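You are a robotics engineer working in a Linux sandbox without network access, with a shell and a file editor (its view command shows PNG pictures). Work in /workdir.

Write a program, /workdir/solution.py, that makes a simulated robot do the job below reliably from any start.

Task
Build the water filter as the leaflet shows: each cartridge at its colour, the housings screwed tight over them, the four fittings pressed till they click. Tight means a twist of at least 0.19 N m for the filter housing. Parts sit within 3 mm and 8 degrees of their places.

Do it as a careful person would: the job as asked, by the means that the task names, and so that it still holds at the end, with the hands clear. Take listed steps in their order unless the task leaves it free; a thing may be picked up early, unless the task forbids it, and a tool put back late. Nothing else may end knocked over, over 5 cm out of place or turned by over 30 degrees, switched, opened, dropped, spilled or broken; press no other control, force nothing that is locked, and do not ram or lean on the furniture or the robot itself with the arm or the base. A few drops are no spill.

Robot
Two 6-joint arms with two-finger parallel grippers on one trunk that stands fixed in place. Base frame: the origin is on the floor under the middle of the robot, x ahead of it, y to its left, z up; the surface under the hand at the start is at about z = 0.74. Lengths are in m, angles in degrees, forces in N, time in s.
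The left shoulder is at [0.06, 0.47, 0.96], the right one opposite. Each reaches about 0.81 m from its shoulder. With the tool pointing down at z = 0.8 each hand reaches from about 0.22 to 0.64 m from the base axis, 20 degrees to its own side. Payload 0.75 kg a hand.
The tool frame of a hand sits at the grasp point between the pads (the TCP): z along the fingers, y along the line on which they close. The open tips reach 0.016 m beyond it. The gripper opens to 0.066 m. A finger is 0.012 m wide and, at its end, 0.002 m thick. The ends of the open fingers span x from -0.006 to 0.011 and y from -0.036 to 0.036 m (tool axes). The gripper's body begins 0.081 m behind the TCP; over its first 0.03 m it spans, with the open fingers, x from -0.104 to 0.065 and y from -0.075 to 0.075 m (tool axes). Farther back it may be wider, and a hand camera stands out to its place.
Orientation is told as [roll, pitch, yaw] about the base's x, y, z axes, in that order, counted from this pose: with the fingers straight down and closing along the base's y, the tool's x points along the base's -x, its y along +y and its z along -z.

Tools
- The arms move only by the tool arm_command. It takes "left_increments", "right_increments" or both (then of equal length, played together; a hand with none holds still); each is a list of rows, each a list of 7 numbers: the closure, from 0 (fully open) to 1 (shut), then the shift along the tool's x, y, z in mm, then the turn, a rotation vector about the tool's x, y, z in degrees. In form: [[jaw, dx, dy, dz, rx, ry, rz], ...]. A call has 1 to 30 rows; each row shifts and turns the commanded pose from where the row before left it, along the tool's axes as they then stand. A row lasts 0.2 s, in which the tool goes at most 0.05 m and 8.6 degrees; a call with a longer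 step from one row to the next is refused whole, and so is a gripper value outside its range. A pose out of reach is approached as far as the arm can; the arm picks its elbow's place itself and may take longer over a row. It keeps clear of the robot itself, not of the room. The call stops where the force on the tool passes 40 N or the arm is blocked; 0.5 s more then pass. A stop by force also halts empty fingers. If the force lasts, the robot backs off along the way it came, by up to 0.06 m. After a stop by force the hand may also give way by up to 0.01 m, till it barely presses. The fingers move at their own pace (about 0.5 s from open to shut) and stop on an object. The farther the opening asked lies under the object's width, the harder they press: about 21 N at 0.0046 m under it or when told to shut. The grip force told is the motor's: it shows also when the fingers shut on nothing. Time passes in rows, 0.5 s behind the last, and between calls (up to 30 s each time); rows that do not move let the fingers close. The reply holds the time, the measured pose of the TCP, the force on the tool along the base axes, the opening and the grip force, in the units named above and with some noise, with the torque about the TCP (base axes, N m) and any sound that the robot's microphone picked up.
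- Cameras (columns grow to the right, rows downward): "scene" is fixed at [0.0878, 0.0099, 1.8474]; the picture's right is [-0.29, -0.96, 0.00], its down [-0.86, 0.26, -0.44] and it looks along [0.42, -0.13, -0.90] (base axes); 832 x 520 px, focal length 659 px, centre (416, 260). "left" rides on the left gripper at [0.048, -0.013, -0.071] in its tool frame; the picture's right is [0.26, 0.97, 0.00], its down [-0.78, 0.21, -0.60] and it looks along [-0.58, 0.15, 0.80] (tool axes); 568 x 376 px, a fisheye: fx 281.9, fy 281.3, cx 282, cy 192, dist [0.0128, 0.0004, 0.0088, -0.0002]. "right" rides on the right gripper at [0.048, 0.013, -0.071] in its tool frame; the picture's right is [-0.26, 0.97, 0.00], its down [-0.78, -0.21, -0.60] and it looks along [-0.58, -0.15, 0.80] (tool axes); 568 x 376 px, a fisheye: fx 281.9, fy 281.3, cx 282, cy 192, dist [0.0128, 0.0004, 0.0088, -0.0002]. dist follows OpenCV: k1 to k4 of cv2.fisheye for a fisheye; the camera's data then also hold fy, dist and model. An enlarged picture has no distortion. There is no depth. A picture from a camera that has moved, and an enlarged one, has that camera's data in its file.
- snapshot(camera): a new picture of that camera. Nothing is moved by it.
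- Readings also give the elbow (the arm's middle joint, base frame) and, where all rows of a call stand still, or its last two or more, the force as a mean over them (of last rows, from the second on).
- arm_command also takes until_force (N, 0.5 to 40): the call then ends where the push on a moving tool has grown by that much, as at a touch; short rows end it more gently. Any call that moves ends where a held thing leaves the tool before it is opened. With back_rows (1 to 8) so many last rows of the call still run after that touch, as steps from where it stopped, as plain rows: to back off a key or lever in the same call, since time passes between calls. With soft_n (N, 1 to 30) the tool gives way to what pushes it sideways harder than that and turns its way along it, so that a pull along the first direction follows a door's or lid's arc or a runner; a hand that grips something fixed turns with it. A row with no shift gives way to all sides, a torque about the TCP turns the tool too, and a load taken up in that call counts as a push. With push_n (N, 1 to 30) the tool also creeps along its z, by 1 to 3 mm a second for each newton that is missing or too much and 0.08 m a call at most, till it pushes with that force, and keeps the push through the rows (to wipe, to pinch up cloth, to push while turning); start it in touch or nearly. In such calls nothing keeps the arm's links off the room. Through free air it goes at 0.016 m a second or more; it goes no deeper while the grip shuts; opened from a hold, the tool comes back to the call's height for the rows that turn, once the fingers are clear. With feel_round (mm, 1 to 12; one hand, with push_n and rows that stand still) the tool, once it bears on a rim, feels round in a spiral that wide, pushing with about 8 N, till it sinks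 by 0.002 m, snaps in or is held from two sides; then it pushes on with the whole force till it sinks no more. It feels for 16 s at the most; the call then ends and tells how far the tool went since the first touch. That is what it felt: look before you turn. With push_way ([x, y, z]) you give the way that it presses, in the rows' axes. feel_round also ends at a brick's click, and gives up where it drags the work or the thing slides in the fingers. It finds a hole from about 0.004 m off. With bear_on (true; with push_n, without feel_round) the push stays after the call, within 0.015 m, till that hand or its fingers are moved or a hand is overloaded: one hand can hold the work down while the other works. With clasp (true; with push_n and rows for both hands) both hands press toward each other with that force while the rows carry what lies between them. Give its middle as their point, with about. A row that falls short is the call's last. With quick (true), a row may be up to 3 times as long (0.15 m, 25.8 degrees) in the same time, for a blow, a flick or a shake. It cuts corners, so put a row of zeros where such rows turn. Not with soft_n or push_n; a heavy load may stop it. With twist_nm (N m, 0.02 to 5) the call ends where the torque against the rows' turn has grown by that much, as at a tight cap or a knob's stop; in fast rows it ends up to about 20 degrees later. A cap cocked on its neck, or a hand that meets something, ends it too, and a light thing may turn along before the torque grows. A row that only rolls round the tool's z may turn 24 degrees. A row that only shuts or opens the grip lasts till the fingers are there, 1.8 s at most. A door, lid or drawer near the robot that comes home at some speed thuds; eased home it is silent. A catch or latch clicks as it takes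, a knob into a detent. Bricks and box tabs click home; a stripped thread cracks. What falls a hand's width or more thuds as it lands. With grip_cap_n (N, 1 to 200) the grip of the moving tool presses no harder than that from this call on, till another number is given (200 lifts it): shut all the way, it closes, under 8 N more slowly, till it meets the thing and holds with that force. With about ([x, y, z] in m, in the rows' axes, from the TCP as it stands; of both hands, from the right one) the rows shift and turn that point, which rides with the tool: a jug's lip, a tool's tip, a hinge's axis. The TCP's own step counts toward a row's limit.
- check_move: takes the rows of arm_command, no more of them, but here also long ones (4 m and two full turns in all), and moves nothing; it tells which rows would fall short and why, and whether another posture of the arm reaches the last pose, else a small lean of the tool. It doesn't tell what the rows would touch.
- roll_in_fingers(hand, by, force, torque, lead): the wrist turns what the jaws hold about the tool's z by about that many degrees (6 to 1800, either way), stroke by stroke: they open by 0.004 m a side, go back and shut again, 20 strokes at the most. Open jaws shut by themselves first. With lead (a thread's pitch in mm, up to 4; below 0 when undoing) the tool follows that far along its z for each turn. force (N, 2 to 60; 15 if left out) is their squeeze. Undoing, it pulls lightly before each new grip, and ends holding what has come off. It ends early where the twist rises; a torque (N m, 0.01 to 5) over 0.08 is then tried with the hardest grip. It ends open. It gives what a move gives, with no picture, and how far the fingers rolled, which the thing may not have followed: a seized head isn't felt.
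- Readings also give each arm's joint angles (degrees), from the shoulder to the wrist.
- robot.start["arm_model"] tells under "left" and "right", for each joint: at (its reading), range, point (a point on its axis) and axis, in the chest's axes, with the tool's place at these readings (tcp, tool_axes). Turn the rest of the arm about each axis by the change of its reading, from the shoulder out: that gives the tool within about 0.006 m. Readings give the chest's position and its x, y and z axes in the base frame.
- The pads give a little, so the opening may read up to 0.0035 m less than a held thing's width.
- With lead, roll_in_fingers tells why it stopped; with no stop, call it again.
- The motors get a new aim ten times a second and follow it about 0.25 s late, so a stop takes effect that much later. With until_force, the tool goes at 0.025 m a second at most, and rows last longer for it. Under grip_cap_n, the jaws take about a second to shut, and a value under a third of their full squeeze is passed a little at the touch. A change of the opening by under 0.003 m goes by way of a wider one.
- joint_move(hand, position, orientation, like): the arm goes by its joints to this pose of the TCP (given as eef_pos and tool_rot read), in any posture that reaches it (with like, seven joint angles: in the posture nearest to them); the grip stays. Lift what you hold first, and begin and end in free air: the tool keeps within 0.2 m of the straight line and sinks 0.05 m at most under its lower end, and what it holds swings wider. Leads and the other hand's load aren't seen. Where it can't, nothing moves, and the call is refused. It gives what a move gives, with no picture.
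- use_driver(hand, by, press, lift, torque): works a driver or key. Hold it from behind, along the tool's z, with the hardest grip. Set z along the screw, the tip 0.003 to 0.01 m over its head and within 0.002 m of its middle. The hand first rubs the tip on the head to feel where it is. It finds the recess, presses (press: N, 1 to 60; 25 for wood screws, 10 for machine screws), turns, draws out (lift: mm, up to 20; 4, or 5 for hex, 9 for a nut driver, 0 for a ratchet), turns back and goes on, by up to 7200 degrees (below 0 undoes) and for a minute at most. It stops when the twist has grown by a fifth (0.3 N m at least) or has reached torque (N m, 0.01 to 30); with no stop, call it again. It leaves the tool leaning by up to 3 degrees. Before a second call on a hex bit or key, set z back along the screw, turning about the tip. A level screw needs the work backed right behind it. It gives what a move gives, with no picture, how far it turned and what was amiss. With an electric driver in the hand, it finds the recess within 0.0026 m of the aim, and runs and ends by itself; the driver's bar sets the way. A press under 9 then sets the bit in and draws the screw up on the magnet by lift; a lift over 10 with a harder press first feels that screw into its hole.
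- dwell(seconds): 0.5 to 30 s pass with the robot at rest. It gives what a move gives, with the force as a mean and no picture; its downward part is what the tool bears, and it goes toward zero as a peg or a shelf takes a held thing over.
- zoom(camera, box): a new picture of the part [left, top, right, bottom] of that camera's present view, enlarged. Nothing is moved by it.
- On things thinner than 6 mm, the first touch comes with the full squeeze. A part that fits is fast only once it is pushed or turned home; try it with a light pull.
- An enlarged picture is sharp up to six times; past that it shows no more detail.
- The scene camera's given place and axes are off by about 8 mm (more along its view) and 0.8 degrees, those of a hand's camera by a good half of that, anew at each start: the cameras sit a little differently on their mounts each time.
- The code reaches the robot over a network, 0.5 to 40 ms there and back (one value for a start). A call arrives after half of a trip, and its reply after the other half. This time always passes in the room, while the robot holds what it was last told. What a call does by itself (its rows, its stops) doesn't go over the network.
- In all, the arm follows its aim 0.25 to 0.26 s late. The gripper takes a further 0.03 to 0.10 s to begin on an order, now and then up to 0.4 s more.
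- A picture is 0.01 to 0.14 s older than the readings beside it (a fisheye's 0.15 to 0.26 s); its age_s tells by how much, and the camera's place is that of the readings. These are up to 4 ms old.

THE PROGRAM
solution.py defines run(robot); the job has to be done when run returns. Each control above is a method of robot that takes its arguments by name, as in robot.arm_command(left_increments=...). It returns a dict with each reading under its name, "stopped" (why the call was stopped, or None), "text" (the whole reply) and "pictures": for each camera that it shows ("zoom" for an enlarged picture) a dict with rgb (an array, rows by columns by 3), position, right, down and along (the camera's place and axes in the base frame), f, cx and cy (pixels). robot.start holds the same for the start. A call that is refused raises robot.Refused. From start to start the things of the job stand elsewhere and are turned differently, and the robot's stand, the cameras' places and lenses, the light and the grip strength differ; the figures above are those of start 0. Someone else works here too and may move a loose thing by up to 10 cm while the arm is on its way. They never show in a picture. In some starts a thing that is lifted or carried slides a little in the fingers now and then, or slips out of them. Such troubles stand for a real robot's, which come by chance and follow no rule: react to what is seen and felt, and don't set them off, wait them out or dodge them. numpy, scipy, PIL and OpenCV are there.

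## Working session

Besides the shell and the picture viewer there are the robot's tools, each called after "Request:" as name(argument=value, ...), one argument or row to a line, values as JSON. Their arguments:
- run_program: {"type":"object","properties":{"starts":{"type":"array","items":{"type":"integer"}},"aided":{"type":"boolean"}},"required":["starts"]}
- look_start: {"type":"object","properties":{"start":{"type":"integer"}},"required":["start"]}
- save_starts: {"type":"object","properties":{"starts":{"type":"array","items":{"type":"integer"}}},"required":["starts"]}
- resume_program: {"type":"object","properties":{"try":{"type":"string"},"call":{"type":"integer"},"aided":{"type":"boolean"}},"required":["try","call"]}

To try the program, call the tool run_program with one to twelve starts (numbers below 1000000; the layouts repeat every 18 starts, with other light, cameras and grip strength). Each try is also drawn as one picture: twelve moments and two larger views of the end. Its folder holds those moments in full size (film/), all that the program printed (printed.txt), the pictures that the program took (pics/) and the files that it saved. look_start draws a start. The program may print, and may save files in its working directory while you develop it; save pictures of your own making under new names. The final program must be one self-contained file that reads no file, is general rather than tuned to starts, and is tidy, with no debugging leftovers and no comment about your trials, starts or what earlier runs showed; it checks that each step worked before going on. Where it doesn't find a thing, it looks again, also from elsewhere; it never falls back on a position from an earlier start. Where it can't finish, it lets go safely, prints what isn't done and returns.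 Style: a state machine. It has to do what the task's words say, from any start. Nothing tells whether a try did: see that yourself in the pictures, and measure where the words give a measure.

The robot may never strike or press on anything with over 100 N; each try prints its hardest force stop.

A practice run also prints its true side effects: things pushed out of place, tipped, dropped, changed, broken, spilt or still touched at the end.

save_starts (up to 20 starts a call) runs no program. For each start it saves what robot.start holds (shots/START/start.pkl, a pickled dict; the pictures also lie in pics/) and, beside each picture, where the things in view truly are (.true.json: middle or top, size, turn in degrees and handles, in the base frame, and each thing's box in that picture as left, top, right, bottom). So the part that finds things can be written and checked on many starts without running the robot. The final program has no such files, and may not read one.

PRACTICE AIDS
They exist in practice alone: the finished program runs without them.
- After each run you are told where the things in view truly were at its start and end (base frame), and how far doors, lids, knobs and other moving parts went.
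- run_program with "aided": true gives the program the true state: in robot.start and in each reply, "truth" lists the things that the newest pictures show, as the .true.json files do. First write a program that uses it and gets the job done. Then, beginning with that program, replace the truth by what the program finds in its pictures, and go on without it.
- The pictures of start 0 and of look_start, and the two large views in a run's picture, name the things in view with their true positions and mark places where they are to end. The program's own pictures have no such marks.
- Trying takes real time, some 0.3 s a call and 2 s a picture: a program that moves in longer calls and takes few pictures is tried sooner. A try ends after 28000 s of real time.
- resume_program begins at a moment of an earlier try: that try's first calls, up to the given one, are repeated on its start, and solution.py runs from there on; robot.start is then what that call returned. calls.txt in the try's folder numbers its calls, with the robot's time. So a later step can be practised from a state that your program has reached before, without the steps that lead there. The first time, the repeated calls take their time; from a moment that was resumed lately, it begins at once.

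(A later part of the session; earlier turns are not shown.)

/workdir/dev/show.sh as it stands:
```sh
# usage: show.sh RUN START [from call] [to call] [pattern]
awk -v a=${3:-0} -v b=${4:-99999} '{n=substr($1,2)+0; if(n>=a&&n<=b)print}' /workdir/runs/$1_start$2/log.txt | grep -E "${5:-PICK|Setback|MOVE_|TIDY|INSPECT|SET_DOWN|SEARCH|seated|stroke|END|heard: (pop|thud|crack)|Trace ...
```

```bash
cd /workdir; W=150 sh dev/show.sh 027 107 675 696 '.' | head -80
```

```text
[675 t1146] push [-0. -0. -1.5] F [2.4, -3.3, 11.5] [-104.1 -37.4 -13. ]
[676 t1148] grip 0.048 gap 0.0481 0.0 F [-0.5, 0.0, -0.3]
[677 t1150] line z 0.8556 err [ 0.5 -1. 0.8] [-0.1 -0.1 -0. ] F [-2.1, 0.9, -3.8]
[678 t1150] see#218 filter base True sup 0.99 n 221 st 0.5 [ 0.2 -0.2 0. ] [-0. -0. -0.]
[678 t1150] see#219 inlet elbow True sup 0.95 n 137 st 0.3 [-0.1 -0.1 0.1] [-0.2 -0.3 -0.5]
[678 t1150] seated inlet elbow True [-103.9 -37.5 -12.9] tilt 0.6 yaw 179.3
[678 t1150] CHOOSE 
[679 t1150] PICK spout right w25 34>58 board c3.4
[681 t1162] go left [ 72 -18 102 0 96 0] err [ 0.5 -1.7 -0.8] [ 0. -0.2 -0.2]
[683 t1168] go right [57 43 79 -5 91 -9] err [ 0.7 -0. -1. ] [-0.6 0.4 -0. ]
[684 t1168] see#220 spout True sup 0.85 n 291 st 3.6 [ 1.8 -2.5 -4.5] [0.4 5.5 0.7]
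[685 t1170] line z 0.7856 err [-0.1 1.2 -1.4] [ 0. 0.1 -0.1] F [-4.6, -6.9, 2.2]
[686 t1170] see#221 spout True sup 0.88 n 296 st 1.8 [ 0.7 -0.1 -1.6] [ 2.3 -3.1 0.2]
[687 t1171] line z 0.7826 err [ 0.2 -0.6 -0.6] [-0.4 -0.1 0.2] F [4.1, 7.9, -2.8]
[688 t1173] line z 0.7646 err [-1.1 -1. 0.6] [-0.1 0.3 -0.1] F [-4.0, -5.6, 2.9]
[689 t1174] line z 0.7646 err [ 0.4 1. -0.3] [ 0.3 -0.1 -0.1] F [-3.9, -5.5, 3.2]
[690 t1175] grip 0 gap 0.0238 29.0 F [-2.5, -3.3, 4.5]
[691 t1176] line z 0.809 err [ 0.3 -0.5 0.6] [-0.1 0. -0.1] F [0.2, -1.3, -3.7]
[692 t1176] see#222 spout True sup 0.91 n 282 st 0.8 [-0.2 0.6 -0.4] [-0.9 -1.5 0.4]
[692 t1176] PUT 
[693 t1180] !! heard: thud, thud stopped in row 15 (right hand): the held thing left the tool; the commanded pose is now the measured one
[693 t1180] Setback: the arm was stopped on its way.
[693 t1180] CHOOSE 
[693 t1180] Setback: the spout slipped out of the fingers.
[693 t1180] CHOOSE 
[695 t1180] see#223 inlet elbow True sup 0.92 n 72 st 1.6 [ 0.8 -0.4 0.6] [1. 0.3 0.6]
[695 t1180] LOOK_ROUND 
```

```bash
cd /workdir; cat src/h_plan.py
```

```text
# ------------------------------------------------------------------------------------ grasps

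PINCH = np.array([3.5, 0, 13]) * MM         # the point between the fingertips that takes a part
HOVER = 0.045
GRAZE = 2.5 * MM                            # so much a grasp may be missed by where the fingertips meet the table
AZIMUTHS = np.arange(24) * 15 * DEG
LEANS = np.array([0, *(side * lean for lean in (12, 24, 34, 43, 51, 58, 65, 77, 90, 103, 115, 124, 133, 142) for side in (1, -1))]) * DEG


@dataclass
class Grip:
    """Where the fingers pinch a part, in millimetres; with no closing line, anyhow across its axis."""
    centre: tuple
    width: float
    cost: float = 0.0
    closing: tuple = None
    azimuths: tuple = tuple(AZIMUTHS)


@dataclass
class Seat:
    """Where a part goes on the base, and how far it travels into that place; in millimetres."""
    place: tuple
    height: float
    depth: float
    turn: float = 0.0

    @property
    def pose(self):
        return frame(rot_z(self.turn), np.array([*self.place, self.height]) * MM)


ALONG_NOZZLE = tuple((half + angle) * DEG for half in (0, 180) for angle in (-15, -7, 0, 7, 15))
PAST_NOZZLE = tuple((half + side * angle) * DEG for half in (0, 180) for side in (1, -1) for angle in (25, 31, 36, 41))
HOUSING_WIDTH = 54
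CARTRIDGE_GRIPS = [Grip((0, 0, 72), 38.8), Grip((0, 0, 50), 38.8, 0.4)]
GRIPS = {SEDIMENT: CARTRIDGE_GRIPS, CARBON: CARTRIDGE_GRIPS, FINE: CARTRIDGE_GRIPS,
         HOUSING: [Grip((0, 0, height), HOUSING_WIDTH, cost) for height, cost in ((88, 0.0), (62, 0.3), (36, 0.9))],
         STOPPER: [Grip((0, 0, 22.5), 16.4)],
         KNOB: [Grip((0, 0, 12), 26.3), Grip((0, 0, 9.5), 19, 1.0, (0, 0, 1))],
         ELBOW: [Grip((0, 0, 30), 18, 0.0, None, ALONG_NOZZLE), Grip((0, 0, 34.5), 18, 0.5, None, PAST_NOZZLE), Grip((0, 0, 20.5), 18, 0.8),
                 Grip((8, 0, 30), 34, 0.1, (1, 0, 0)), Grip((0, 0, 19.5), 38.9, 0.6, (0, 0, 1))],
         SPOUT: [Grip((0, 0, 23), 24.9), Grip((0, 0, 48), 9, 1.0), Grip((0, 0, 70), 9, 1.4),
                 Grip((7.6, 0, 98.2), 9, 1.6, (-1, 0, 1)), Grip((26, 0, 105.8), 9, 1.8, (0, 0, 1)),
                 Grip((44.4, 0, 98.2), 9, 3.0, (1, 0, 1)), Grip((52, 0, 77), 9, 3.0, (1, 0, 0))]}
CARTRIDGE_SEATS = {kind: Seat(place, 9.7, 16) for kind, place in zip((SEDIMENT, CARBON, FINE), BOSSES)}
HOUSING_SEATS = [Seat(place, 7, 94) for place in BOSSES]
FITTING_SEATS = {STOPPER: Seat(VENT, -12.4, 12.4), KNOB: Seat(TAP, 1.5, 12.5),
                 ELBOW: Seat(INLET, -13, 13, np.pi), SPOUT: Seat(OUTLET, -12.4, 12.4, -np.pi / 2)}


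def leaned(azimuth, lean):
    """Tool axes with the fingers leaning from straight down toward this azimuth."""
    return rot_z(azimuth) @ rot_y(-lean) @ TOOL_DOWN


def raised(pose, height):
    return shift(UP * height) @ pose


def opening_for(width):
    return min(width + 0.014, OPEN)


def place_points(poses, points):
    return points @ np.swapaxes(poses[..., :3, :3], -1, -2) + poses[..., None, :3, 3]


class Grasps:
    """The ways to hold one kind of part, as tool poses in the part's frame.

    Grasps of one family hold the part alike: on a round part they differ only in azimuth.
    """

    def __init__(self, kind):
        rows = []
        for number, grip in enumerate(GRIPS[kind]):
            centres, radii, room = gripper_balls(grip.width * MM + 1 * MM)
            radii, pads = radii + (room - 2 * MM) * (room > 4.5 * MM), pad_points(grip.width * MM)
            if grip.closing is None:
                turns = [(k, leaned(azimuth, lean)) for k, lean in enumerate(LEANS) for azimuth in grip.azimuths]
            else:
                turns = [(side, turn_onto(np.eye(3)[1], way * np.array(grip.closing)) @ leaned(0, lean))
                         for side, way in enumerate((1, -1)) for lean in np.arange(45) * 8 * DEG]
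            for k, axes in turns:
                pose = frame(axes, np.array(grip.centre) * MM - axes @ PINCH)
                if np.all(kind.shape.distance(apply(pose, centres)) > radii - 0.3 * MM):
                    askew = max(-kind.shape.distance(apply(pose, pads)).min() / MM - 0.2, 0)        # a pad meets it off the pinch
                    rows.append((pose, grip.width * MM, number * len(LEANS) + k if kind.round else len(rows), grip.cost + askew))
        self.kind = kind
        self.poses, self.widths, self.families, self.costs = (np.array(column) for column in zip(*rows))
        self.ways_in = {}

    def way_in(self, up):
        """Which grasps the open fingers reach from above, when this direction of the part is up."""
        key = tuple(np.round(up, 2))
        if key not in self.ways_in:
            free = (self.poses[:, :3, 2] @ up < -0.33) & (np.abs(self.poses[:, :3, 1] @ up) < 0.4)
            for width in np.unique(self.widths):
                centres, radii, _ = gripper_balls(opening_for(width))
                for lift in (0, 0.012, 0.026, HOVER):
                    some = free & (self.widths == width)
                    points = place_points(self.poses[some], centres) + up * lift
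                    free[some] = np.all(self.kind.shape.distance(points) > radii + 1.5 * MM, 1)
            self.ways_in[key] = free
        return self.ways_in[key]

    def by_family(self, costs):
        least = np.full((*costs.shape[:-1], self.families.max() + 1), np.inf)
        np.minimum.at(least.T, self.families, costs.T)
        return least


# ---------------------------------------------------------------------------------- planning

@dataclass
class Stop:
    """A place to put a part."""
    support: Thing          # what the part is put on or in; None for the table or the board's top
    local: np.ndarray       # the part's pose there, in the frame of that support
    depth: float            # how far it travels into its place
    slant: np.ndarray = None        # how it may be out of line on its way in, in its own frame

    @property
    def pose(self):
        pose = self.local if self.support is None else self.support.pose @ self.local
        return pose if self.slant is None else pose @ self.slant


@dataclass
class Leg:
    """One pick and place."""
    cost: float
    arm: Arm
    thing: Thing
    grasp: np.ndarray       # the tool's pose in the part's frame
    width: float
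    stop: Stop
    origin: Stop            # where the part was taken from
    failures: int = 0


@dataclass
class Stroke:
    """An arc through which one hand can turn a housing."""
    arm: Arm
    place: tuple
    lean: float
    first: float            # azimuths in the frame of the base; the hand turns from first down to last
    last: float
    at: float               # where it is now


class Planner:
    def __init__(self, world):
        self.world = world
        self.grasps = {kind: Grasps(kind) for kind in GRIPS}
        self.barred = []        # arms and tool poses at which a pick failed
        self.awkward = []       # a part is listed each time that no grasp on it had room
        self.uneven = []        # places where a part met something before it was down

    # -- clearance

    def clearance(self, centres, radii, obstacles):
        """For each set of balls, the least gap to the table and to the obstacles, up to 3 cm."""
        gaps = np.minimum(centres[..., 2] - TABLE - radii, 0.03)
        radii = np.broadcast_to(radii, gaps.shape)
        low = centres - (radii + 0.03)[..., None]
        high = centres + (radii + 0.03)[..., None]
        for shape, pose in obstacles:
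            points = apply(pose, shape.points)
            near = low[..., 2] < points[:, 2].max(initial=0)
            near[near] = np.all((low[near] < points.max(0, initial=-9)) & (high[near] > points.min(0, initial=9)), -1)
            gaps[near] = np.minimum(gaps[near], shape.distance(apply(inverse(pose), centres[near])) - radii[near])
        return gaps.min(-1)

    def obstacles(self, *left_out):
        world = self.world
        things = [(thing.shape, thing.pose) for thing in world.known(*left_out)]
        return things + [(TRUNK, np.eye(4)), (world.clothes if world.board.known else UNSEEN, np.eye(4))]

    @staticmethod
    def assembled(base_pose, kind):
        """The base at this pose as it is built when such a part's turn comes, as obstacles."""
        seats = [(HOUSING, seat) for seat in HOUSING_SEATS] + list(FITTING_SEATS.items())
        count = 3 + list(FITTING_SEATS).index(kind) if kind in FITTING_SEATS else 3 * (kind is HOUSING)
        return [(BASE.shape, base_pose)] + [(earlier.shape, base_pose @ seat.pose) for earlier, seat in seats[:count]]

    def strain(self, arm, tools, lifts):
        """The cost of the arm's postures at these tool poses and straight above them."""
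        costs = np.zeros(len(tools))
        for lift in lifts:
            live = np.isfinite(costs)
            angles = joint_angles(arm.shoulder, raised(tools[live], lift)) - arm.errors[:6]
            margin = joint_margin(angles)
            cost = np.maximum(1 - margin / (14 * DEG), 0) ** 2 + 0.1 * np.abs(angles[:, 3]) + 0.04 * np.abs(angles[:, 5])
            cost += 2 * np.maximum((STRAIGHT - angles[:, 2]) / (STRAIGHT - JOINT_LOW[2]), 0) ** 2
            costs[live] = np.maximum(costs[live], np.where(margin > 0, cost, np.inf))
        return costs

    def daring(self, thing):
        return 1 + 0.5 * min(self.awkward.count(thing), 3)

    def tool_costs(self, arm, tools, width, obstacles, lift, daring=0):
        """The cost of taking or leaving a part at each tool pose; infinite where it can't be done.

        The more daring, the less room the hand keeps.
        """
        costs = self.strain(arm, tools, (lift, 0.0)) + 0.5 * (0.9 + tools[:, 2, 2]).clip(0)
        centres, radii, room = gripper_balls(opening_for(width))
        radii = radii + room - daring * np.maximum(room / 2, 2 * MM)
        some = np.nonzero(np.isfinite(costs))[0]
        for chunk in np.array_split(some, len(some) // 4000 + 1):
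            points = place_points(tools[chunk], centres)
            clear = self.clearance(points, radii, obstacles) > 0
            spare = self.clearance(points[clear, 12:], radii[12:], obstacles)
            costs[chunk[clear]] += 1.2 * np.maximum(1 - spare / 0.012, 0) ** 2
            costs[chunk[~clear]] = np.inf
        return costs

    def grasp_costs(self, arm, kind, poses, obstacles, lift, daring):
        """The cost of each grasp on a part at each of the poses."""
        grasps = self.grasps[kind]
        costs = np.full((len(poses), len(grasps.poses)), np.inf)
        open_ways = np.array([grasps.way_in(pose[2, :3]) for pose in poses])
        for width in np.unique(grasps.widths):
            at, which = np.nonzero(open_ways & (grasps.widths == width))
            costs[at, which] = self.tool_costs(arm, poses[at] @ grasps.poses[which], width, obstacles, lift, daring)
        return costs + grasps.costs + 6 * (poses[:, 2, :3] @ grasps.poses[:, :3, 1].T) ** 2

    # -- pick and place

    def free_spots(self, thing, obstacles):
        """A few level places with room to put the thing down: near each arm, and between them."""
        world = self.world
        x, y = np.meshgrid(np.arange(-0.29, 0.3, 0.02), np.arange(-0.15, 0.27, 0.02))
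        spots = apply(world.board.pose, np.column_stack([x.ravel(), y.ravel(), 0 * x.ravel()]))
        rings = np.vstack([circle(UP, 12)[0] * share for share in (0.2, 0.6, 1)])
        levels = world.level(spots[:, None] + rings * (thing.radius + 0.008))
        spots[:, 2] = levels[:, 0] + 0.01
        room = np.min([shape.distance(apply(inverse(pose), spots)) for shape, pose in obstacles if shape is not BOARD.shape], 0)
        good = (np.ptp(levels, axis=1) == 0) & (room > thing.radius + 0.015)
        for place in self.uneven:
            good &= norm((spots - place)[:, :2]) > 0.05
        spots, room = spots[good], np.minimum(room[good] - thing.radius, 0.06) + 0.5 * np.minimum(spots[good, 0] - 0.32, 0)
        reaches = [norm((spots - arm.shoulder)[:, :2]) for arm in world.arms]
        chosen = [Fitter.distinct(spots[np.argsort(weight * np.maximum(reach - 0.42, 0) - room)], np.eye(3), 0.07, count)
                  for reach, weight, count in ((np.maximum(*reaches), 1.0, 3), (np.minimum(*reaches), 0.3, 8))]
        return Fitter.distinct(np.vstack(chosen), np.eye(3), 0.03, 10) - UP * 0.01

    def level_stops(self, thing, obstacles):
        """Places for laying or standing the thing on the board or the table."""
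        kind, spots, stops = thing.kind, self.free_spots(thing, obstacles), []
        for rest, odds in kind.rests:
            upright = rest[2, 2] > 0.99
            if odds > -0.1 and (upright or not kind.round or thing.pose[2, 2] < 0.7):
                for spot in spots:
                    for yaw in [0.0] if upright else AZIMUTHS[::2]:
                        pose = frame(rot_z(yaw) @ rest, spot) @ shift(-thing.pivot)
                        stops.append(Stop(None, raised(pose, spot[2] - apply(pose, thing.shape.points)[:, 2].min()), 0.0))
        return self.with_room(thing, stops, obstacles)

    def hole_stops(self, thing, obstacles):
        """Places for standing the thing in a hole of the board's blocks."""
        if thing.kind not in (STOPPER, ELBOW, SPOUT):
            return []
        depth = FITTING_SEATS[thing.kind].depth * MM
        stops = [Stop(self.world.board, frame(rot_z(yaw), hole - UP * depth), depth)
                 for hole in np.array(HOLDERS) * MM for yaw in ([0.0] if thing.kind.round else AZIMUTHS[::2])]
        return self.with_room(thing, stops, obstacles)

    def with_room(self, thing, stops, obstacles):
        others = [entry for entry in obstacles if entry[0] is not BOARD.shape]
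        points = place_points(np.array([stop.pose for stop in stops]).reshape(-1, 4, 4), thing.shape.points)
        gaps = self.clearance(np.maximum(points, (-9, -9, TABLE + 0.01)), 0.0, others)
        return [stop for stop, gap in zip(stops, gaps) if gap > 0.008]

    def costs_at(self, kind, poses, obstacles, lift=HOVER, daring=0):
        """The cost of each grasp for each arm, on a part at each of the poses."""
        return np.array([self.grasp_costs(arm, kind, np.array(poses), obstacles, lift, daring) for arm in self.world.arms])

    def stop_costs(self, kind, stops, obstacles, daring):
        costs = self.costs_at(kind, [stop.pose for stop in stops], obstacles)
        for level in np.arange(1, daring + 0.1, 0.5):
            grazing = [raised(stop.pose, GRAZE) for stop in stops]
            costs = np.minimum(costs, self.costs_at(kind, grazing, obstacles, 0.025, level) + 3 * level)
        return costs

    def seat_costs(self, kind, seat, obstacles):
        costs = self.costs_at(kind, [self.world.base.pose @ seat.pose], obstacles, seat.depth * MM + 0.025)
        pinches = place_points(self.grasps[kind].poses, PINCH[None])[:, 0]
        return costs + 4 * (norm(pinches[:, :2]) > 0.03)        # too far aside to press with

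    def start_costs(self, thing, obstacles, daring=None):
        """The cost of each grasp on the part where it is; those like ones that failed there cost more."""
        grasps = self.grasps[thing.kind]
        costs = self.stop_costs(thing.kind, [Stop(None, thing.pose, 0.0)], obstacles, daring or self.daring(thing))[:, 0]
        for arm, tool in self.barred:
            if norm(tool[:3, 3] - thing.middle) < thing.radius + 0.02:
                alike = np.sum(grasps.poses[:, :3, :3] * (thing.pose[:3, :3].T @ tool[:3, :3]), (1, 2)) > 2.85
                costs[self.world.arms.index(arm), alike] += 1.5
        return costs

    def costs_onward(self, kind, stops, at_stops, at_seat):
        """The least cost of bringing a part from each of the stops to its seat, by way of others if need be."""
        grasps = self.grasps[kind]
        between, last = grasps.by_family(at_stops), grasps.by_family(at_seat)
        fees = np.array([2.0 + (stop.support is None) * ((stop.local[2, 2] < 0.99) * kind.round + 2 * (kind is STOPPER)) for stop in stops])
        onward = last
        for _ in range(3):
            costs = (between + onward).min((0, 2)) + fees
            onward = np.minimum(last, (between + costs[:, None]).min(1, keepdims=True))
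        return costs

    def cheapest_leg(self, thing, starts, stops, at_stops, onward):
        """The leg to one of the stops that costs least, with what is to follow from there; or None."""
        grasps = self.grasps[thing.kind]
        totals = grasps.by_family(starts)[:, None] + grasps.by_family(at_stops) + np.array(onward)[:, None]
        if not np.isfinite(totals.min()):
            return None
        arm, number, family = np.unravel_index(totals.argmin(), totals.shape)
        pick, put = (np.where(grasps.families == family, costs, np.inf).argmin() for costs in (starts[arm], at_stops[arm, number]))
        stop = stops[number]
        stop.local = stop.local @ grasps.poses[put] @ inverse(grasps.poses[pick])
        return Leg(totals.min(), self.world.arms[arm], thing, grasps.poses[pick], grasps.widths[pick], stop, Stop(None, thing.pose, 0.0))

    def next_leg(self, thing, seat):
        """The first leg of the cheapest way to bring the thing to its seat, or None."""
        obstacles, goal = self.obstacles(thing), Stop(self.world.base, seat.pose, seat.depth * MM)
        starts, at_seat = self.start_costs(thing, obstacles), self.seat_costs(thing.kind, seat, obstacles)
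        legs = [self.cheapest_leg(thing, starts, [goal], at_seat, [0.0])]
        if starts.min() < np.inf and at_seat.min() < np.inf and (legs[0] is None or legs[0].cost > 2.5):
            stops = self.level_stops(thing, obstacles) + self.hole_stops(thing, obstacles)
            if stops:
                at_stops = self.stop_costs(thing.kind, stops, obstacles, int(starts.min() > 3))
                legs.append(self.cheapest_leg(thing, starts, stops, at_stops, self.costs_onward(thing.kind, stops, at_stops, at_seat)))
        return min(filter(None, legs), key=lambda leg: leg.cost, default=None)

    def in_its_turn(self, thing):
        """The obstacles that there will be when this part's turn comes."""
        return self.obstacles(thing) + self.assembled(self.world.base.pose, thing.kind)[1:] * (thing.kind in FITTING_SEATS)

    def is_crowded(self, thing, move):
        """Whether a loose part will be hard to take once the board has moved and the housings stand."""
        with self.world.supposing(move):
            if self.world.base.distance(thing.points).min() > 0.12 and thing.points[:, 0].min() > 0.3:
                return False
            later = self.start_costs(thing, self.in_its_turn(thing), 1).min()
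        return later > 2.5 and later >= self.start_costs(thing, self.obstacles(thing), 1).min() + 1

    def leg_aside(self, thing, seat, keep_out, move):
        """A leg that puts the thing clear of these shapes, where it is well placed once the board has moved."""
        world, kind = self.world, thing.kind
        starts = self.start_costs(thing, self.obstacles(thing))
        with world.supposing(move):
            later = self.in_its_turn(thing)
            stops = self.level_stops(thing, later + [(shape, shift(move)) for shape in keep_out]) + self.hole_stops(thing, later)
            if move.any():
                stops = [stop for stop in stops if world.level(stop.pose[None, :3, 3])[0] > TABLE]
            if not stops:
                return None
            at_seat = self.seat_costs(kind, seat, self.assembled(world.base.pose, kind)[:None if kind in FITTING_SEATS else 1])
            onward = self.costs_onward(kind, stops, self.stop_costs(kind, stops, later, 1), np.minimum(at_seat, 30))
        if move.any():      # beside a hand there is room for a low part in the long block, and no more
            onward[[stop.support is not None and (stop.local[0, 3] > 0 or kind is SPOUT) for stop in stops]] = np.inf
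        stops = [stop if stop.support else Stop(None, shift(-move) @ stop.local, 0.0) for stop in stops]
        return self.cheapest_leg(thing, starts, stops, self.stop_costs(kind, stops, self.obstacles(thing), 1), onward)

    def fit_stop(self, leg, stops, fees=(0.0,)):
        """The best of the stops for the part as it now sits in the hand, or None."""
        thing = leg.thing
        spins = [(0.3 * (k > 0), frame(rot_z(k * 7.5 * DEG))) for k in range(48 if thing.kind.round else 1)]
        slants = [(0.4 * abs(angle), frame(rot(thing.local[1, :3] * angle * DEG))) for angle in (0, 2.5, -2.5, 5, -5)]
        options = [(fee + turning + leaning, Stop(stop.support, stop.local @ spin, stop.depth, slant))
                   for stop, fee in zip(stops, fees) for turning, spin in spins
                   for leaning, slant in (slants if stop.depth and thing.kind in FITTING_SEATS else slants[:1])]
        costs, stops = zip(*options)
        tools = raised(np.array([stop.pose for stop in stops]) @ inverse(thing.local), GRAZE)
        costs += self.tool_costs(leg.arm, tools, leg.width, self.obstacles(thing), max(stop.depth for stop in stops) + 0.015, 1)
        return stops[costs.argmin()] if np.isfinite(costs.min()) else None

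    def other_stop(self, leg, seat, holes):
        """The best place for a held part that can't go where it was meant to, or None."""
        thing, kind, obstacles = leg.thing, leg.thing.kind, self.obstacles(leg.thing)
        stops = self.level_stops(thing, obstacles) + (self.hole_stops(thing, obstacles) if holes else [])
        onward = []
        if stops:
            onward = self.costs_onward(kind, stops, self.stop_costs(kind, stops, obstacles, 1), self.seat_costs(kind, seat, obstacles))
        return self.fit_stop(leg, stops + [leg.origin], np.append(np.minimum(onward, 20), 20))

    # -- screwing

    @staticmethod
    def screw_grasp(place, lean, azimuth):
        """The tool's pose on a housing, in the frame of the base."""
        axes = leaned(azimuth, lean)
        return frame(axes, np.array([*place, 93]) * MM - axes @ (PINCH * (lean != 0, 1, 1)))

    def best_stroke(self, base_pose, place, obstacles):
        """The widest arc, leaning the hand no more than pays."""
        centres, radii, room = gripper_balls(OPEN)
        step, best, merit = 5 * DEG, None, 0.0
        azimuths = np.arange(-72, 73) * step
        for lean in np.array([0, 14, 22, 30, 38, 46, 54, 62]) * DEG:
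            tools = base_pose @ np.array([self.screw_grasp(place, lean, azimuth) for azimuth in azimuths[:72]])
            clear = self.clearance(place_points(tools, centres), radii + room, obstacles) > 0
            for arm in self.world.arms:
                angles = joint_angles(arm.shoulder, tools) - arm.errors[:6]
                good = clear & (joint_margin(angles) > 3 * DEG) & np.isfinite(self.strain(arm, tools, (0.035,)))
                length = 0
                for k in range(len(azimuths)):
                    smooth = np.abs(angles[k % 72] - angles[(k - 1) % 72]).max() < 3 * step
                    length = (length + 1 if smooth else 1) if good[k % 72] else 0
                    if (length - 1) * step * (1 - 0.25 * lean) > merit:
                        best = Stroke(arm, place, lean, azimuths[k], azimuths[k - length + 1], azimuths[k])
                        merit = (length - 1) * step * (1 - 0.25 * lean)
        return best

    # -- ways through the air

    def arm_clearance(self, arm, postures, obstacles):
        """The tool's places, and the least gap round the forearm, the hand and what it holds."""
        centres, radii, _ = gripper_balls(arm.gap)
        if arm.held is not None:
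            centres = np.vstack([centres, apply(arm.held.local, arm.held.shape.points[::2])])
        links = [chain(arm.shoulder, angles) for angles in postures]
        tools = np.array([tool for tool, _, _ in links])
        forearms = np.array([np.linspace(places[2], places[3], 6) for _, _, places in links])
        radii = np.concatenate([[0.045] * 6, radii, np.zeros(len(centres) - len(radii))])
        return tools[:, :3, 3], self.clearance(np.concatenate([forearms, place_points(tools, centres)], 1), radii, obstacles)

    def waypoints(self, arm, angles):
        """Postures above, behind and beside this one."""
        tool = chain(arm.shoulder, angles)[0]
        back = -rot_z(angles[0])[:, 0]
        steps = [UP * rise + back * inward for rise, inward in ((0.04, 0), (0.09, 0), (0.16, 0), (0.04, 0.04), (0.09, 0.07), (0.17, 0.14))]
        steps += [-tool[:3, 2] * length for length in (0.04, 0.08)] + list(0.05 * circle(UP, 6)[0])
        postures = [joint_angles(arm.shoulder, shift(step) @ tool) for step in steps]
        postures.append(np.array([angles[0], -12 * DEG, 82 * DEG, 0, 85 * DEG, angles[5] / 2]))
        return [posture for posture in postures if joint_margin(posture) > 0]

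    def route(self, arm, goal):
        """Postures that lead to the goal clear of everything, or None."""
        others = [(other.shape(), np.eye(4)) for other in self.world.arms if other is not arm]
        obstacles = self.obstacles(arm.held) + others
        nodes = np.array([arm.angles, goal, *self.waypoints(arm, arm.angles), *self.waypoints(arm, goal)])
        ends, end_gaps = self.arm_clearance(arm, nodes[:2], obstacles)
        for margin, ramp in ((0.028, 0.3), (0.012, 0.1), (0.005, 0.0), (0.0, -0.1), (-0.005, -0.1)):
            lengths = norm((nodes[:, None] - nodes) * (2, 2, 1.5, 1, 1, 0.7)) + 0.25
            checked = set()
            while True:
                total, before = dijkstra(lengths, indices=0, return_predecessors=True)
                if not np.isfinite(total[1]):
                    break
                path = [1]
                while path[0] != 0:
                    path.insert(0, before[path[0]])
                for a, b in zip(path, path[1:]):
                    if (a, b) not in checked:
                        postures = np.linspace(nodes[a], nodes[b], int(lengths[a, b] / 0.06) + 2)
                        places, gaps = self.arm_clearance(arm, postures, obstacles)
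                        needed = (end_gaps + ramp * norm(places[:, None] - ends)).min(1).clip(max=margin) - 2 * MM
                        if np.any(gaps < needed):
                            lengths[a, b] = np.inf
                            break
                        checked.add((a, b))
                else:
                    return list(nodes[path[1:]])
        return None

    def viewpoint(self, arm, target, distance, earlier=()):
        """A posture from which the hand camera sees the target, unlike the earlier ones; or None."""
        lens = arm.camera.local
        sight = unit(lens[:3, 2] - 0.35 * lens[:3, 1])      # past the fingertips
        axes = [leaned(azimuth, lean * DEG) for azimuth in AZIMUTHS[::2] for lean in (-35, -18, 0, 18, 35, 50, 65)]
        tools = np.array([frame(turn, target - turn @ (lens[:3, 3] + sight * distance * far)) for turn in axes for far in (1, 1.3, 1.7)])
        postures = joint_angles(arm.shoulder, tools)
        eyes = place_points(tools, lens[None, :3, 3])[:, 0]
        rays = unit(target - eyes)
        costs = 0.25 * norm(postures - arm.angles) + 2 * norm(eyes - target) / distance + 2.5 * rays[:, 2]
        for posture in earlier:
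            costs += 3 * np.exp(-norm(postures - posture) ** 2 / 0.8)
        for thing in self.world.known(arm.held):
            if thing.distance(target[None])[0] > 2 * MM:
                back = inverse(thing.pose)
                costs += 3 * thing.shape.hides(apply(back, target), apply(back, eyes), 0.005)
        good = np.nonzero((joint_margin(postures) > 4 * DEG) & (rays[:, 2] < -0.35))[0]
        obstacles = self.obstacles(arm.held)
        for k in good[np.argsort(costs[good])]:
            if self.arm_clearance(arm, postures[k:k + 1], obstacles)[1][0] > 0.028 and tools[k, 2, 3] > TABLE + 0.14:
                return postures[k]
        return None
```

```bash
cd /workdir; cat src/i_skills.py
```

```text
# ------------------------------------------------------------------------------------ skills

NUDGED = [spread(0.5 * MM, 0.1 * MM, 0.05 * DEG, 0.2 * DEG), spread(7 * MM, 1 * MM, 0.3 * DEG, 3 * DEG),
          spread(15 * MM, 2 * MM, 1 * DEG, 8 * DEG)]
SLID = [np.diag([*np.array(slip) * MM, *np.array(swing) * DEG])          # in the fingers, about the pinch
        for slip, swing in (((0.8, 0.4, 0.8), (1, 2, 1)), ((5, 1, 5), (6, 10, 6)), ((7, 1, 7), (10, 35, 10)))]
LOOSE_THREAD = 930 * DEG        # so far a housing turns freely
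WHOLE_THREAD = 1060 * DEG       # and about here it meets its seal
TIGHT = 0.37                    # N m, as read with the wrist's own friction; a leaning hand has more


class Setback(Exception):
    """Something did not work out; the job looks again and goes on from what it sees."""


def cube(centre, half):
    return centre + np.vstack([np.eye(3), -np.eye(3)]) * half


class Skills:
    """What the arms can do."""

    def __init__(self, world, planner):
        self.world, self.planner = world, planner

    # -- getting about

    def go(self, arm, posture):
        """Takes the arm to a posture through free air."""
        if not arm.aim_known:
            arm.reset_aim()
        path = self.planner.route(arm, posture)
        if path is None:
            raise Setback("no free way for the arm")
        if not arm.follow(path, rest=1):
            raise Setback("the arm was stopped on its way")
        if np.abs(arm.angles - posture).max() > 8 * DEG:
            arm.command([], rest=5)
            if np.abs(arm.angles - posture).max() > 8 * DEG:
                arm.aim, arm.aim_known = arm.readings, False
                raise Setback("the arm did not arrive")

    def park(self, arm):
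        """Takes the arm to its side, out of the scene camera's view."""
        posture = np.array([72 if arm.side == "left" else -72, -18, 102, 0, 96, 0]) * DEG
        if np.abs(arm.angles - posture).max() > 0.2:
            self.go(arm, posture)
            arm.aim_known = False

    def nearest_arm(self, point):
        return min(self.world.arms, key=lambda arm: norm(point - arm.shoulder))

    def call(self, arm):
        """Makes room for this arm; the first time, it learns where its fingers and camera truly are."""
        world = self.world
        for other in world.arms:
            if other is not arm:
                self.park(other)
        if arm.calibrated:
            return
        earlier = []
        for _ in range(3):
            posture = self.planner.viewpoint(arm, world.base.middle, 0.22, earlier)
            if posture is None:
                break
            earlier.append(posture)
            self.go(arm, posture)
            self.see_fingers(arm)
            view = arm.look(world.base.points)
            self.find_again(view, world.base, 3)
            world.take_white(view)
        arm.calibrated = True

    # -- looking

    def see_fingers(self, arm):
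        view = arm.look(apply(arm.pose, [(0, 0.05, -0.02), (0, -0.05, -0.02), (0, 0, 0.03)]))
        self.world.track(view, self.world.fingers[arm], [spread(0)], Fitter(view, [(finger_edges(arm.gap), np.eye(4))], np.zeros(3)), 3)

    def find_again(self, view, thing, effort=1):
        """Measures the base or the board; returns whether enough of it is in view."""
        seen = self.world.track(view, thing, NUDGED, effort=effort)
        if seen is False:
            thing.known = False
            raise Setback(f"the {thing.kind.name} is not where it was")
        return seen

    def aim_camera(self, point, distance):
        """Brings the nearer hand camera to bear on a point; returns its arm, or None."""
        arm = self.nearest_arm(point)
        self.call(arm)
        posture = self.planner.viewpoint(arm, point, distance, [arm.angles])
        if posture is not None:
            self.go(arm, posture)
            return arm
        return None

    def see_loose(self, arm, thing):
        world = self.world
        view = arm.look(cube(thing.middle, thing.radius + 0.02))
        doubts = [world.rest_doubt(thing, thing.pose, across, across / thing.radius) for across in (0.7 * MM, 6 * MM)]
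        if world.track(view, thing, [0.4 * doubts[0], doubts[1]]) is False:
            thing.known = False
            world.mirages.append((thing.kind, thing.middle))
            raise Setback(f"the {thing.kind.name} is not where it was")

    def study(self, thing):
        """Takes a closer look at a loose part, from a new side."""
        arm = self.aim_camera(thing.middle, 0.13 + thing.radius)
        if arm is not None:
            self.see_loose(arm, thing)

    def check_hold(self, leg):
        arm, thing = leg.arm, leg.thing
        if arm.gap < 4 * MM:
            arm.held, thing.known = None, False
            thing.pass_to(None)
            raise Setback(f"the {thing.kind.name} slipped out of the fingers")

    def see_held(self, leg, view):
        self.check_hold(leg)
        thing = leg.thing
        to_middle = twist_map(PINCH, apply(thing.local, thing.pivot), np.eye(3))
        return self.world.track(view, thing, [to_middle @ doubt for doubt in SLID], gain=0.08 if thing.kind.round else 0.025)

    def see_stop(self, leg):
        """Measures what is held against what it is to go on or in."""
        arm, stop = leg.arm, leg.stop
        view = arm.look(np.vstack([leg.thing.points, cube(stop.pose[:3, 3], 0.06 if stop.support else 0.0)]))
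        if stop.support is not None and not self.find_again(view, stop.support):
            self.find_again(arm.look(stop.support.points), stop.support)
        self.see_held(leg, view)

    def see_seated(self, arm, thing):
        view = arm.look(np.vstack([thing.points, cube(thing.pose[:3, 3], 0.06)]))
        self.find_again(view, self.world.base)
        return self.world.track(view, thing, (spread(1 * MM, tilt=2 * DEG), spread(5 * MM, tilt=8 * DEG)))

    # -- picking

    def take_hold(self, arm, tool, width, name):
        """Comes down to the tool pose and shuts the fingers on something of this width."""
        arm.settle(raised(tool, 0.018), 3 * MM, PINCH, 1)
        arm.line(tool, 0.006)
        if apply(arm.pose, PINCH)[2] < apply(tool, PINCH)[2] + 4.5 * MM:
            arm.settle(tool, 1.5 * MM, PINCH, 2)
        if norm(apply(arm.pose, PINCH) - apply(tool, PINCH)) < 6 * MM:
            arm.grip(0)
            if abs(arm.gap + 1.5 * MM - width) < 4.5 * MM:
                return
        self.planner.barred.append((arm, tool))
        self.let_go(arm, width)
        raise Setback(f"the fingers missed the {name}")

    def let_go(self, arm, width):
        arm.grip(opening_for(width))
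        arm.held = None
        arm.line(raised(arm.pose, HOVER), 0.012, rest=1)

    def pick(self, leg):
        arm, thing, planner = leg.arm, leg.thing, self.planner
        self.call(arm)
        arm.jaw = 1 - opening_for(leg.width) / OPEN
        height = HOVER if np.isfinite(planner.strain(arm, (thing.pose @ leg.grasp)[None], (HOVER,))) else 0.025
        try:
            self.go(arm, arm.solve(raised(thing.pose @ leg.grasp, height)))
        except Setback:
            planner.barred.append((arm, thing.pose @ leg.grasp))
            raise
        for above in (height, 0.018):
            if above < height:
                arm.settle(raised(thing.pose @ leg.grasp, height), 5 * MM, PINCH, 1)
                arm.line(raised(thing.pose @ leg.grasp, above), 0.012, rest=1)
            self.see_loose(arm, thing)
            tool = thing.pose @ leg.grasp
            grazing, daring = raised(tool, GRAZE + 1 * MM)[None], planner.daring(thing)
            if planner.tool_costs(arm, grazing, leg.width, planner.obstacles(thing), 0.02, daring)[0] == np.inf:
                planner.awkward.append(thing)
                raise Setback(f"the {thing.kind.name} needs another grasp")
        leg.origin = Stop(None, thing.pose, 0.0)
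        self.take_hold(arm, tool, leg.width, thing.kind.name)
        arm.held, planner.awkward = thing, [part for part in planner.awkward if part is not thing]
        thing.pass_to(arm)
        self.centre_in_hand(leg)
        arm.line(raised(arm.pose, height), 0.012, rest=1)
        if not self.see_held(leg, arm.look(thing.points)):
            planner.barred.append((arm, tool))

    @staticmethod
    def centre_in_hand(leg):
        """Shutting the fingers has pushed the part into line with them."""
        thing, planned = leg.thing, inverse(leg.grasp)
        change = twist_between(thing.local, planned, PINCH) * (0, 1, 0, 0.7, 0, 0.7)
        thing.local = moved(thing.local, change, PINCH)
        thing.loosen(np.diag([0.7 * MM, 0.7 * MM, 0.7 * MM, 3 * DEG, 2.5 * DEG, 3 * DEG]))

    # -- putting

    def bring(self, leg):
        """Brings the held part over its stop and lines it up there."""
        arm, thing = leg.arm, leg.thing
        for height in (0.022, 0.022, 0.005) if leg.stop.depth else (0.022,):
            stop = self.planner.fit_stop(leg, [leg.stop])
            if stop is None:
                leg.failures += 2
                raise Setback(f"the {thing.kind.name} can't be put there as it is held")
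            leg.stop = stop
            tool = raised(stop.pose, stop.depth + height) @ inverse(thing.local)
            distance, angle = gap_between(arm.pose, tool)
            if distance > 0.035 or angle > 12 * DEG:
                self.go(arm, arm.solve(tool))
            elif distance > 3 * MM or angle > 1.5 * DEG:
                arm.line(tool, 0.006, rest=1)
            else:
                continue
            self.see_stop(leg)

    @staticmethod
    def height_over(leg):
        thing, stop = leg.thing, leg.stop
        return (inverse(stop.pose) @ thing.pose)[2, 3] if stop.support else thing.middle[2] - apply(stop.pose, thing.pivot)[2]

    def ease_in(self, leg):
        """Pushes lightly, giving way to the sides; returns whether the part sinks."""
        before = self.height_over(leg)
        for force in (5, 9):
            if force == 5 or self.height_over(leg) > min(before, leg.stop.depth) - 2.5 * MM:
                leg.arm.push(-UP * force, leg.thing.pose[:3, 3], rows=2)
        return self.height_over(leg) < before - 1.8 * MM

    def lower(self, leg, aside):
        """Lowers the part onto or into its stop; returns how far above its place it stays."""
        arm, thing, stop = leg.arm, leg.thing, leg.stop
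        rest = stop.pose @ inverse(thing.local)
        arm.settle(shift(aside + UP * self.height_over(leg)) @ rest, (0.7 if stop.depth else 4) * MM, thing.local[:3, 3], 2)
        stages = [(stop.depth - 0.005, 0.003), (stop.depth - 0.011, 0.003), (0.008, 0.01), (-0.004, 0.004)]
        lag = (9 if thing.kind is HOUSING else 3) * MM      # so far the hand may trail with nothing in its way
        for height, step in stages if stop.depth else [(-0.003, 0.005)]:
            if self.height_over(leg) > height + 1.5 * MM and not arm.clicked:
                arm.line(shift(aside + UP * height) @ rest, step, free=False)
                if stop.depth and self.height_over(leg) > max(height + lag, 5 * MM):
                    if not self.ease_in(leg):
                        break
                    aside = (thing.pose - stop.pose)[:3, 3] * (1, 1, 0)
                    aside = unit(aside) * min(norm(aside), 4.5 * MM)
        return self.height_over(leg)

    @staticmethod
    def likeliest(leg, contacts):
        """How far aside to aim, given the joint readings at which the part has met the rim of its place.

        A camera judges distance least well; the height of the contacts tells how it has erred.
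        """
        arm, thing, stop = leg.arm, leg.thing, leg.stop
        if not contacts:
            return np.zeros(3)
        feet = np.array([(arm.tool_at(readings + arm.errors[:6]) @ thing.local - stop.pose)[:3, 3] for readings in contacts])
        capture = (1.5 if thing.kind in FITTING_SEATS else 3.5) * MM
        draws = np.random.default_rng(0).standard_normal((1200, 4))
        errors = 0.9 * capture * draws[:, :3] + 2.3 * MM * draws[:, 3:] * unit((thing.pose - arm.camera.pose)[:3, 3])
        odds = np.exp(-0.5 * ((np.clip(np.median(feet[:, 2]) - stop.depth, -0.003, 0.003) - errors[:, 2]) / (1.5 * MM)) ** 2)
        odds *= np.prod(1 - 0.85 * np.exp(-(norm((errors[:, None] - feet)[..., :2]) / capture) ** 4), 1)
        return errors[np.argmax(np.exp(-(norm((errors[:, None] - errors)[..., :2]) / capture) ** 2) @ odds)] * (1, 1, 0)

    def put(self, leg):
        """Sets the held part in its stop, trying round it if need be, and keeps hold of it."""
        arm, thing, contacts = leg.arm, leg.thing, []
        for attempt in range(16):
            if attempt % 4 == 0:
                self.bring(leg)
            height = self.lower(leg, self.likeliest(leg, contacts))
            self.check_hold(leg)
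            if height < 6 * MM or (not leg.stop.depth and (height < 10 * MM or leg.failures > 4)):
                return
            if not leg.stop.depth:
                self.planner.uneven.append(thing.middle)
                arm.line(raised(arm.pose, 0.022), 0.006, rest=1)
                leg.failures += 2
                raise Setback(f"the place for the {thing.kind.name} is not free")
            contacts.append(arm.readings)
            arm.line(raised(arm.pose, max(leg.stop.depth - height, 0) + 0.006), 0.006, rest=1)
            if attempt % 2 == 0:
                self.see_stop(leg)
        leg.failures += 1
        raise Setback(f"the {thing.kind.name} does not go in")

    def press(self, leg):
        """Presses straight down till it clicks, or the fingers slide down it."""
        for force in (6, 11, 17, 24):
            if not leg.arm.clicked and (force < 17 or self.height_over(leg) > -4 * MM):
                leg.arm.push(-UP * force, leg.thing.pose[:3, 3])

    def leave(self, leg):
        """Eases off, lets go of the part and draws back."""
        arm, thing, base = leg.arm, leg.thing, self.world.base
        arm.push(-UP * 1.5, thing.pose[:3, 3] if leg.stop.depth else thing.middle, rows=2)
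        thing.pass_to(base if leg.stop.support is base else None)
        self.let_go(arm, leg.width)

    # -- screwing

    def screw_tool(self, stroke, azimuth):
        return self.world.base.pose @ self.planner.screw_grasp(stroke.place, stroke.lean, azimuth)

    def see_boss(self, stroke):
        base = self.world.base
        self.find_again(stroke.arm.look(cube(apply(base.pose, np.array([*stroke.place, 0]) * MM), 0.11)), base)

    def span(self, stroke):
        """Brings the open fingers round the top of a housing."""
        arm = stroke.arm
        self.call(arm)
        arm.jaw = 0.0
        self.go(arm, arm.solve(raised(self.screw_tool(stroke, stroke.at), 0.035)))
        self.see_boss(stroke)
        arm.settle(raised(self.screw_tool(stroke, stroke.at), 0.035), 3 * MM, PINCH, 1)
        arm.line(self.screw_tool(stroke, stroke.at), 0.009)

    def swing(self, stroke, azimuth, **options):
        """Turns the hand about the housing's axis to this azimuth."""
        arm = stroke.arm
        azimuths = np.linspace(stroke.at, azimuth, int(abs(azimuth - stroke.at) / (7 * DEG)) + 2)
        postures = np.array([arm.solve(self.screw_tool(stroke, each)) for each in azimuths])
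        if stroke.lean:
            arrived = arm.follow(postures[1:], careful=True, **options)
        else:
            arrived = arm.roll(stroke.at - azimuth, **options)
        stroke.at = azimuth if arrived else azimuths[norm(postures - arm.angles).argmin()]
        return arrived

    def clasp(self, stroke):
        """Shuts the fingers where a stroke can begin; returns whether they have the housing."""
        arm = stroke.arm
        if not arm.aim_known:
            arm.reset_aim()
        if stroke.at - stroke.last < 15 * DEG:
            self.swing(stroke, stroke.first, rest=1)
            self.see_boss(stroke)
        arm.settle(self.screw_tool(stroke, stroke.at), 2 * MM, PINCH, 2)
        arm.grip(0)
        if abs(arm.gap / MM + 1 - HOUSING_WIDTH) > 4:
            self.let_go(arm, OPEN)
            return False
        return True

    def turn(self, stroke, turned, wary):
        """One stroke: brisk while the thread is loose, then by feel.  Returns the angle and whether the twist ended it.

        A leaning hand is stiff enough to turn the base along, so it soon stops to look at that.
        """
        arm, begin, torque, firm, brisk = stroke.arm, stroke.at, 0.0, False, False
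        limit = (TIGHT + 0.2 * np.sin(stroke.lean)) * (0.8 if turned > WHOLE_THREAD + 150 * DEG else 1)
        end = max(stroke.last, begin - max(WHOLE_THREAD - turned, 0) - 24 * DEG) if stroke.lean else stroke.last
        if not stroke.lean:
            arm.push(-UP * 3, arm.pose[:3, 3], rows=1)
        while stroke.at > end + 0.1 * DEG and not firm:
            so_far = turned + begin - stroke.at
            brisk = so_far < LOOSE_THREAD - 20 * DEG and not wary
            if brisk:
                arrived = self.swing(stroke, max(end, stroke.at + so_far - LOOSE_THREAD), twist_nm=0.7 if stroke.lean else 0.4)
            else:
                gently = so_far > WHOLE_THREAD - 10 * DEG or torque > limit / 2 or (wary and begin - stroke.at < 6 * DEG)
                arrived = self.swing(stroke, max(end, stroke.at - (4 if gently else 13) * DEG))
            torque = arm.twist(PINCH * (stroke.lean > 0))
            firm = not arrived or torque > limit
        arm.grip(OPEN)
        if firm or (stroke.lean and not brisk):
            self.see_boss(stroke)
        return begin - stroke.at, firm and (torque > limit or brisk)

    # -- sliding

    def see_hold(self, thing, hold):
        self.find_again(hold.arm.look(cube(apply(thing.pose @ hold.grasp, PINCH), 0.08)), thing)

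    def slide(self, slide):
        """Takes hold of the board or the base, and slides it."""
        thing, holding = slide.thing, []
        riders = self.world.riders()[1:] if thing.kind is BOARD else []
        arms = [hold.arm for hold in slide.holds]
        for arm in arms[::-1]:
            if len(arms) == 1 or not arm.calibrated:
                self.call(arm)
        try:
            for hold in slide.holds:
                hold.arm.jaw = 1 - opening_for(hold.width) / OPEN
                self.go(hold.arm, hold.arm.solve(raised(thing.pose @ hold.grasp, HOVER)))
                self.see_hold(thing, hold)
                hold.arm.settle(raised(thing.pose @ hold.grasp, HOVER), 5 * MM, PINCH, 1)
                self.take_hold(hold.arm, thing.pose @ hold.grasp, hold.width, thing.kind.name)
                holding.append(hold)
                if hold.width == HOUSING_WIDTH * MM:
                    hold.arm.grip(hold.width + 4 * MM)      # with play, so that the housing isn't turned
            goals = {arm: slide.motion @ arm.pose for arm in arms}
            count = int(gap_between(arms[0].pose, goals[arms[0]])[0] / 0.005) + 1
            drive({arm: arm.aims(arm.straight(goal, count), True) for arm, goal in goals.items()}, rest=2)
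            short = np.mean([apply(goal, PINCH) - apply(arm.pose, PINCH) for arm, goal in goals.items()], 0) * (1, 1, 0)
        finally:
            for hold in holding:
                hold.arm.push(UP * 0.1, apply(hold.arm.pose, PINCH), rows=1)
            for hold in holding:
                self.let_go(hold.arm, hold.width)
        for rider in riders:
            rider.pass_to(thing)
        thing.local = shift(-short) @ slide.motion @ thing.local
        thing.loosen(spread(2 * MM, 0.2 * MM, 0.1 * DEG, (0.5 if riders else 3) * DEG))
        try:
            for hold in slide.holds:
                self.see_hold(thing, hold)
        finally:
            for rider in riders:
                rider.pass_to(None)
```

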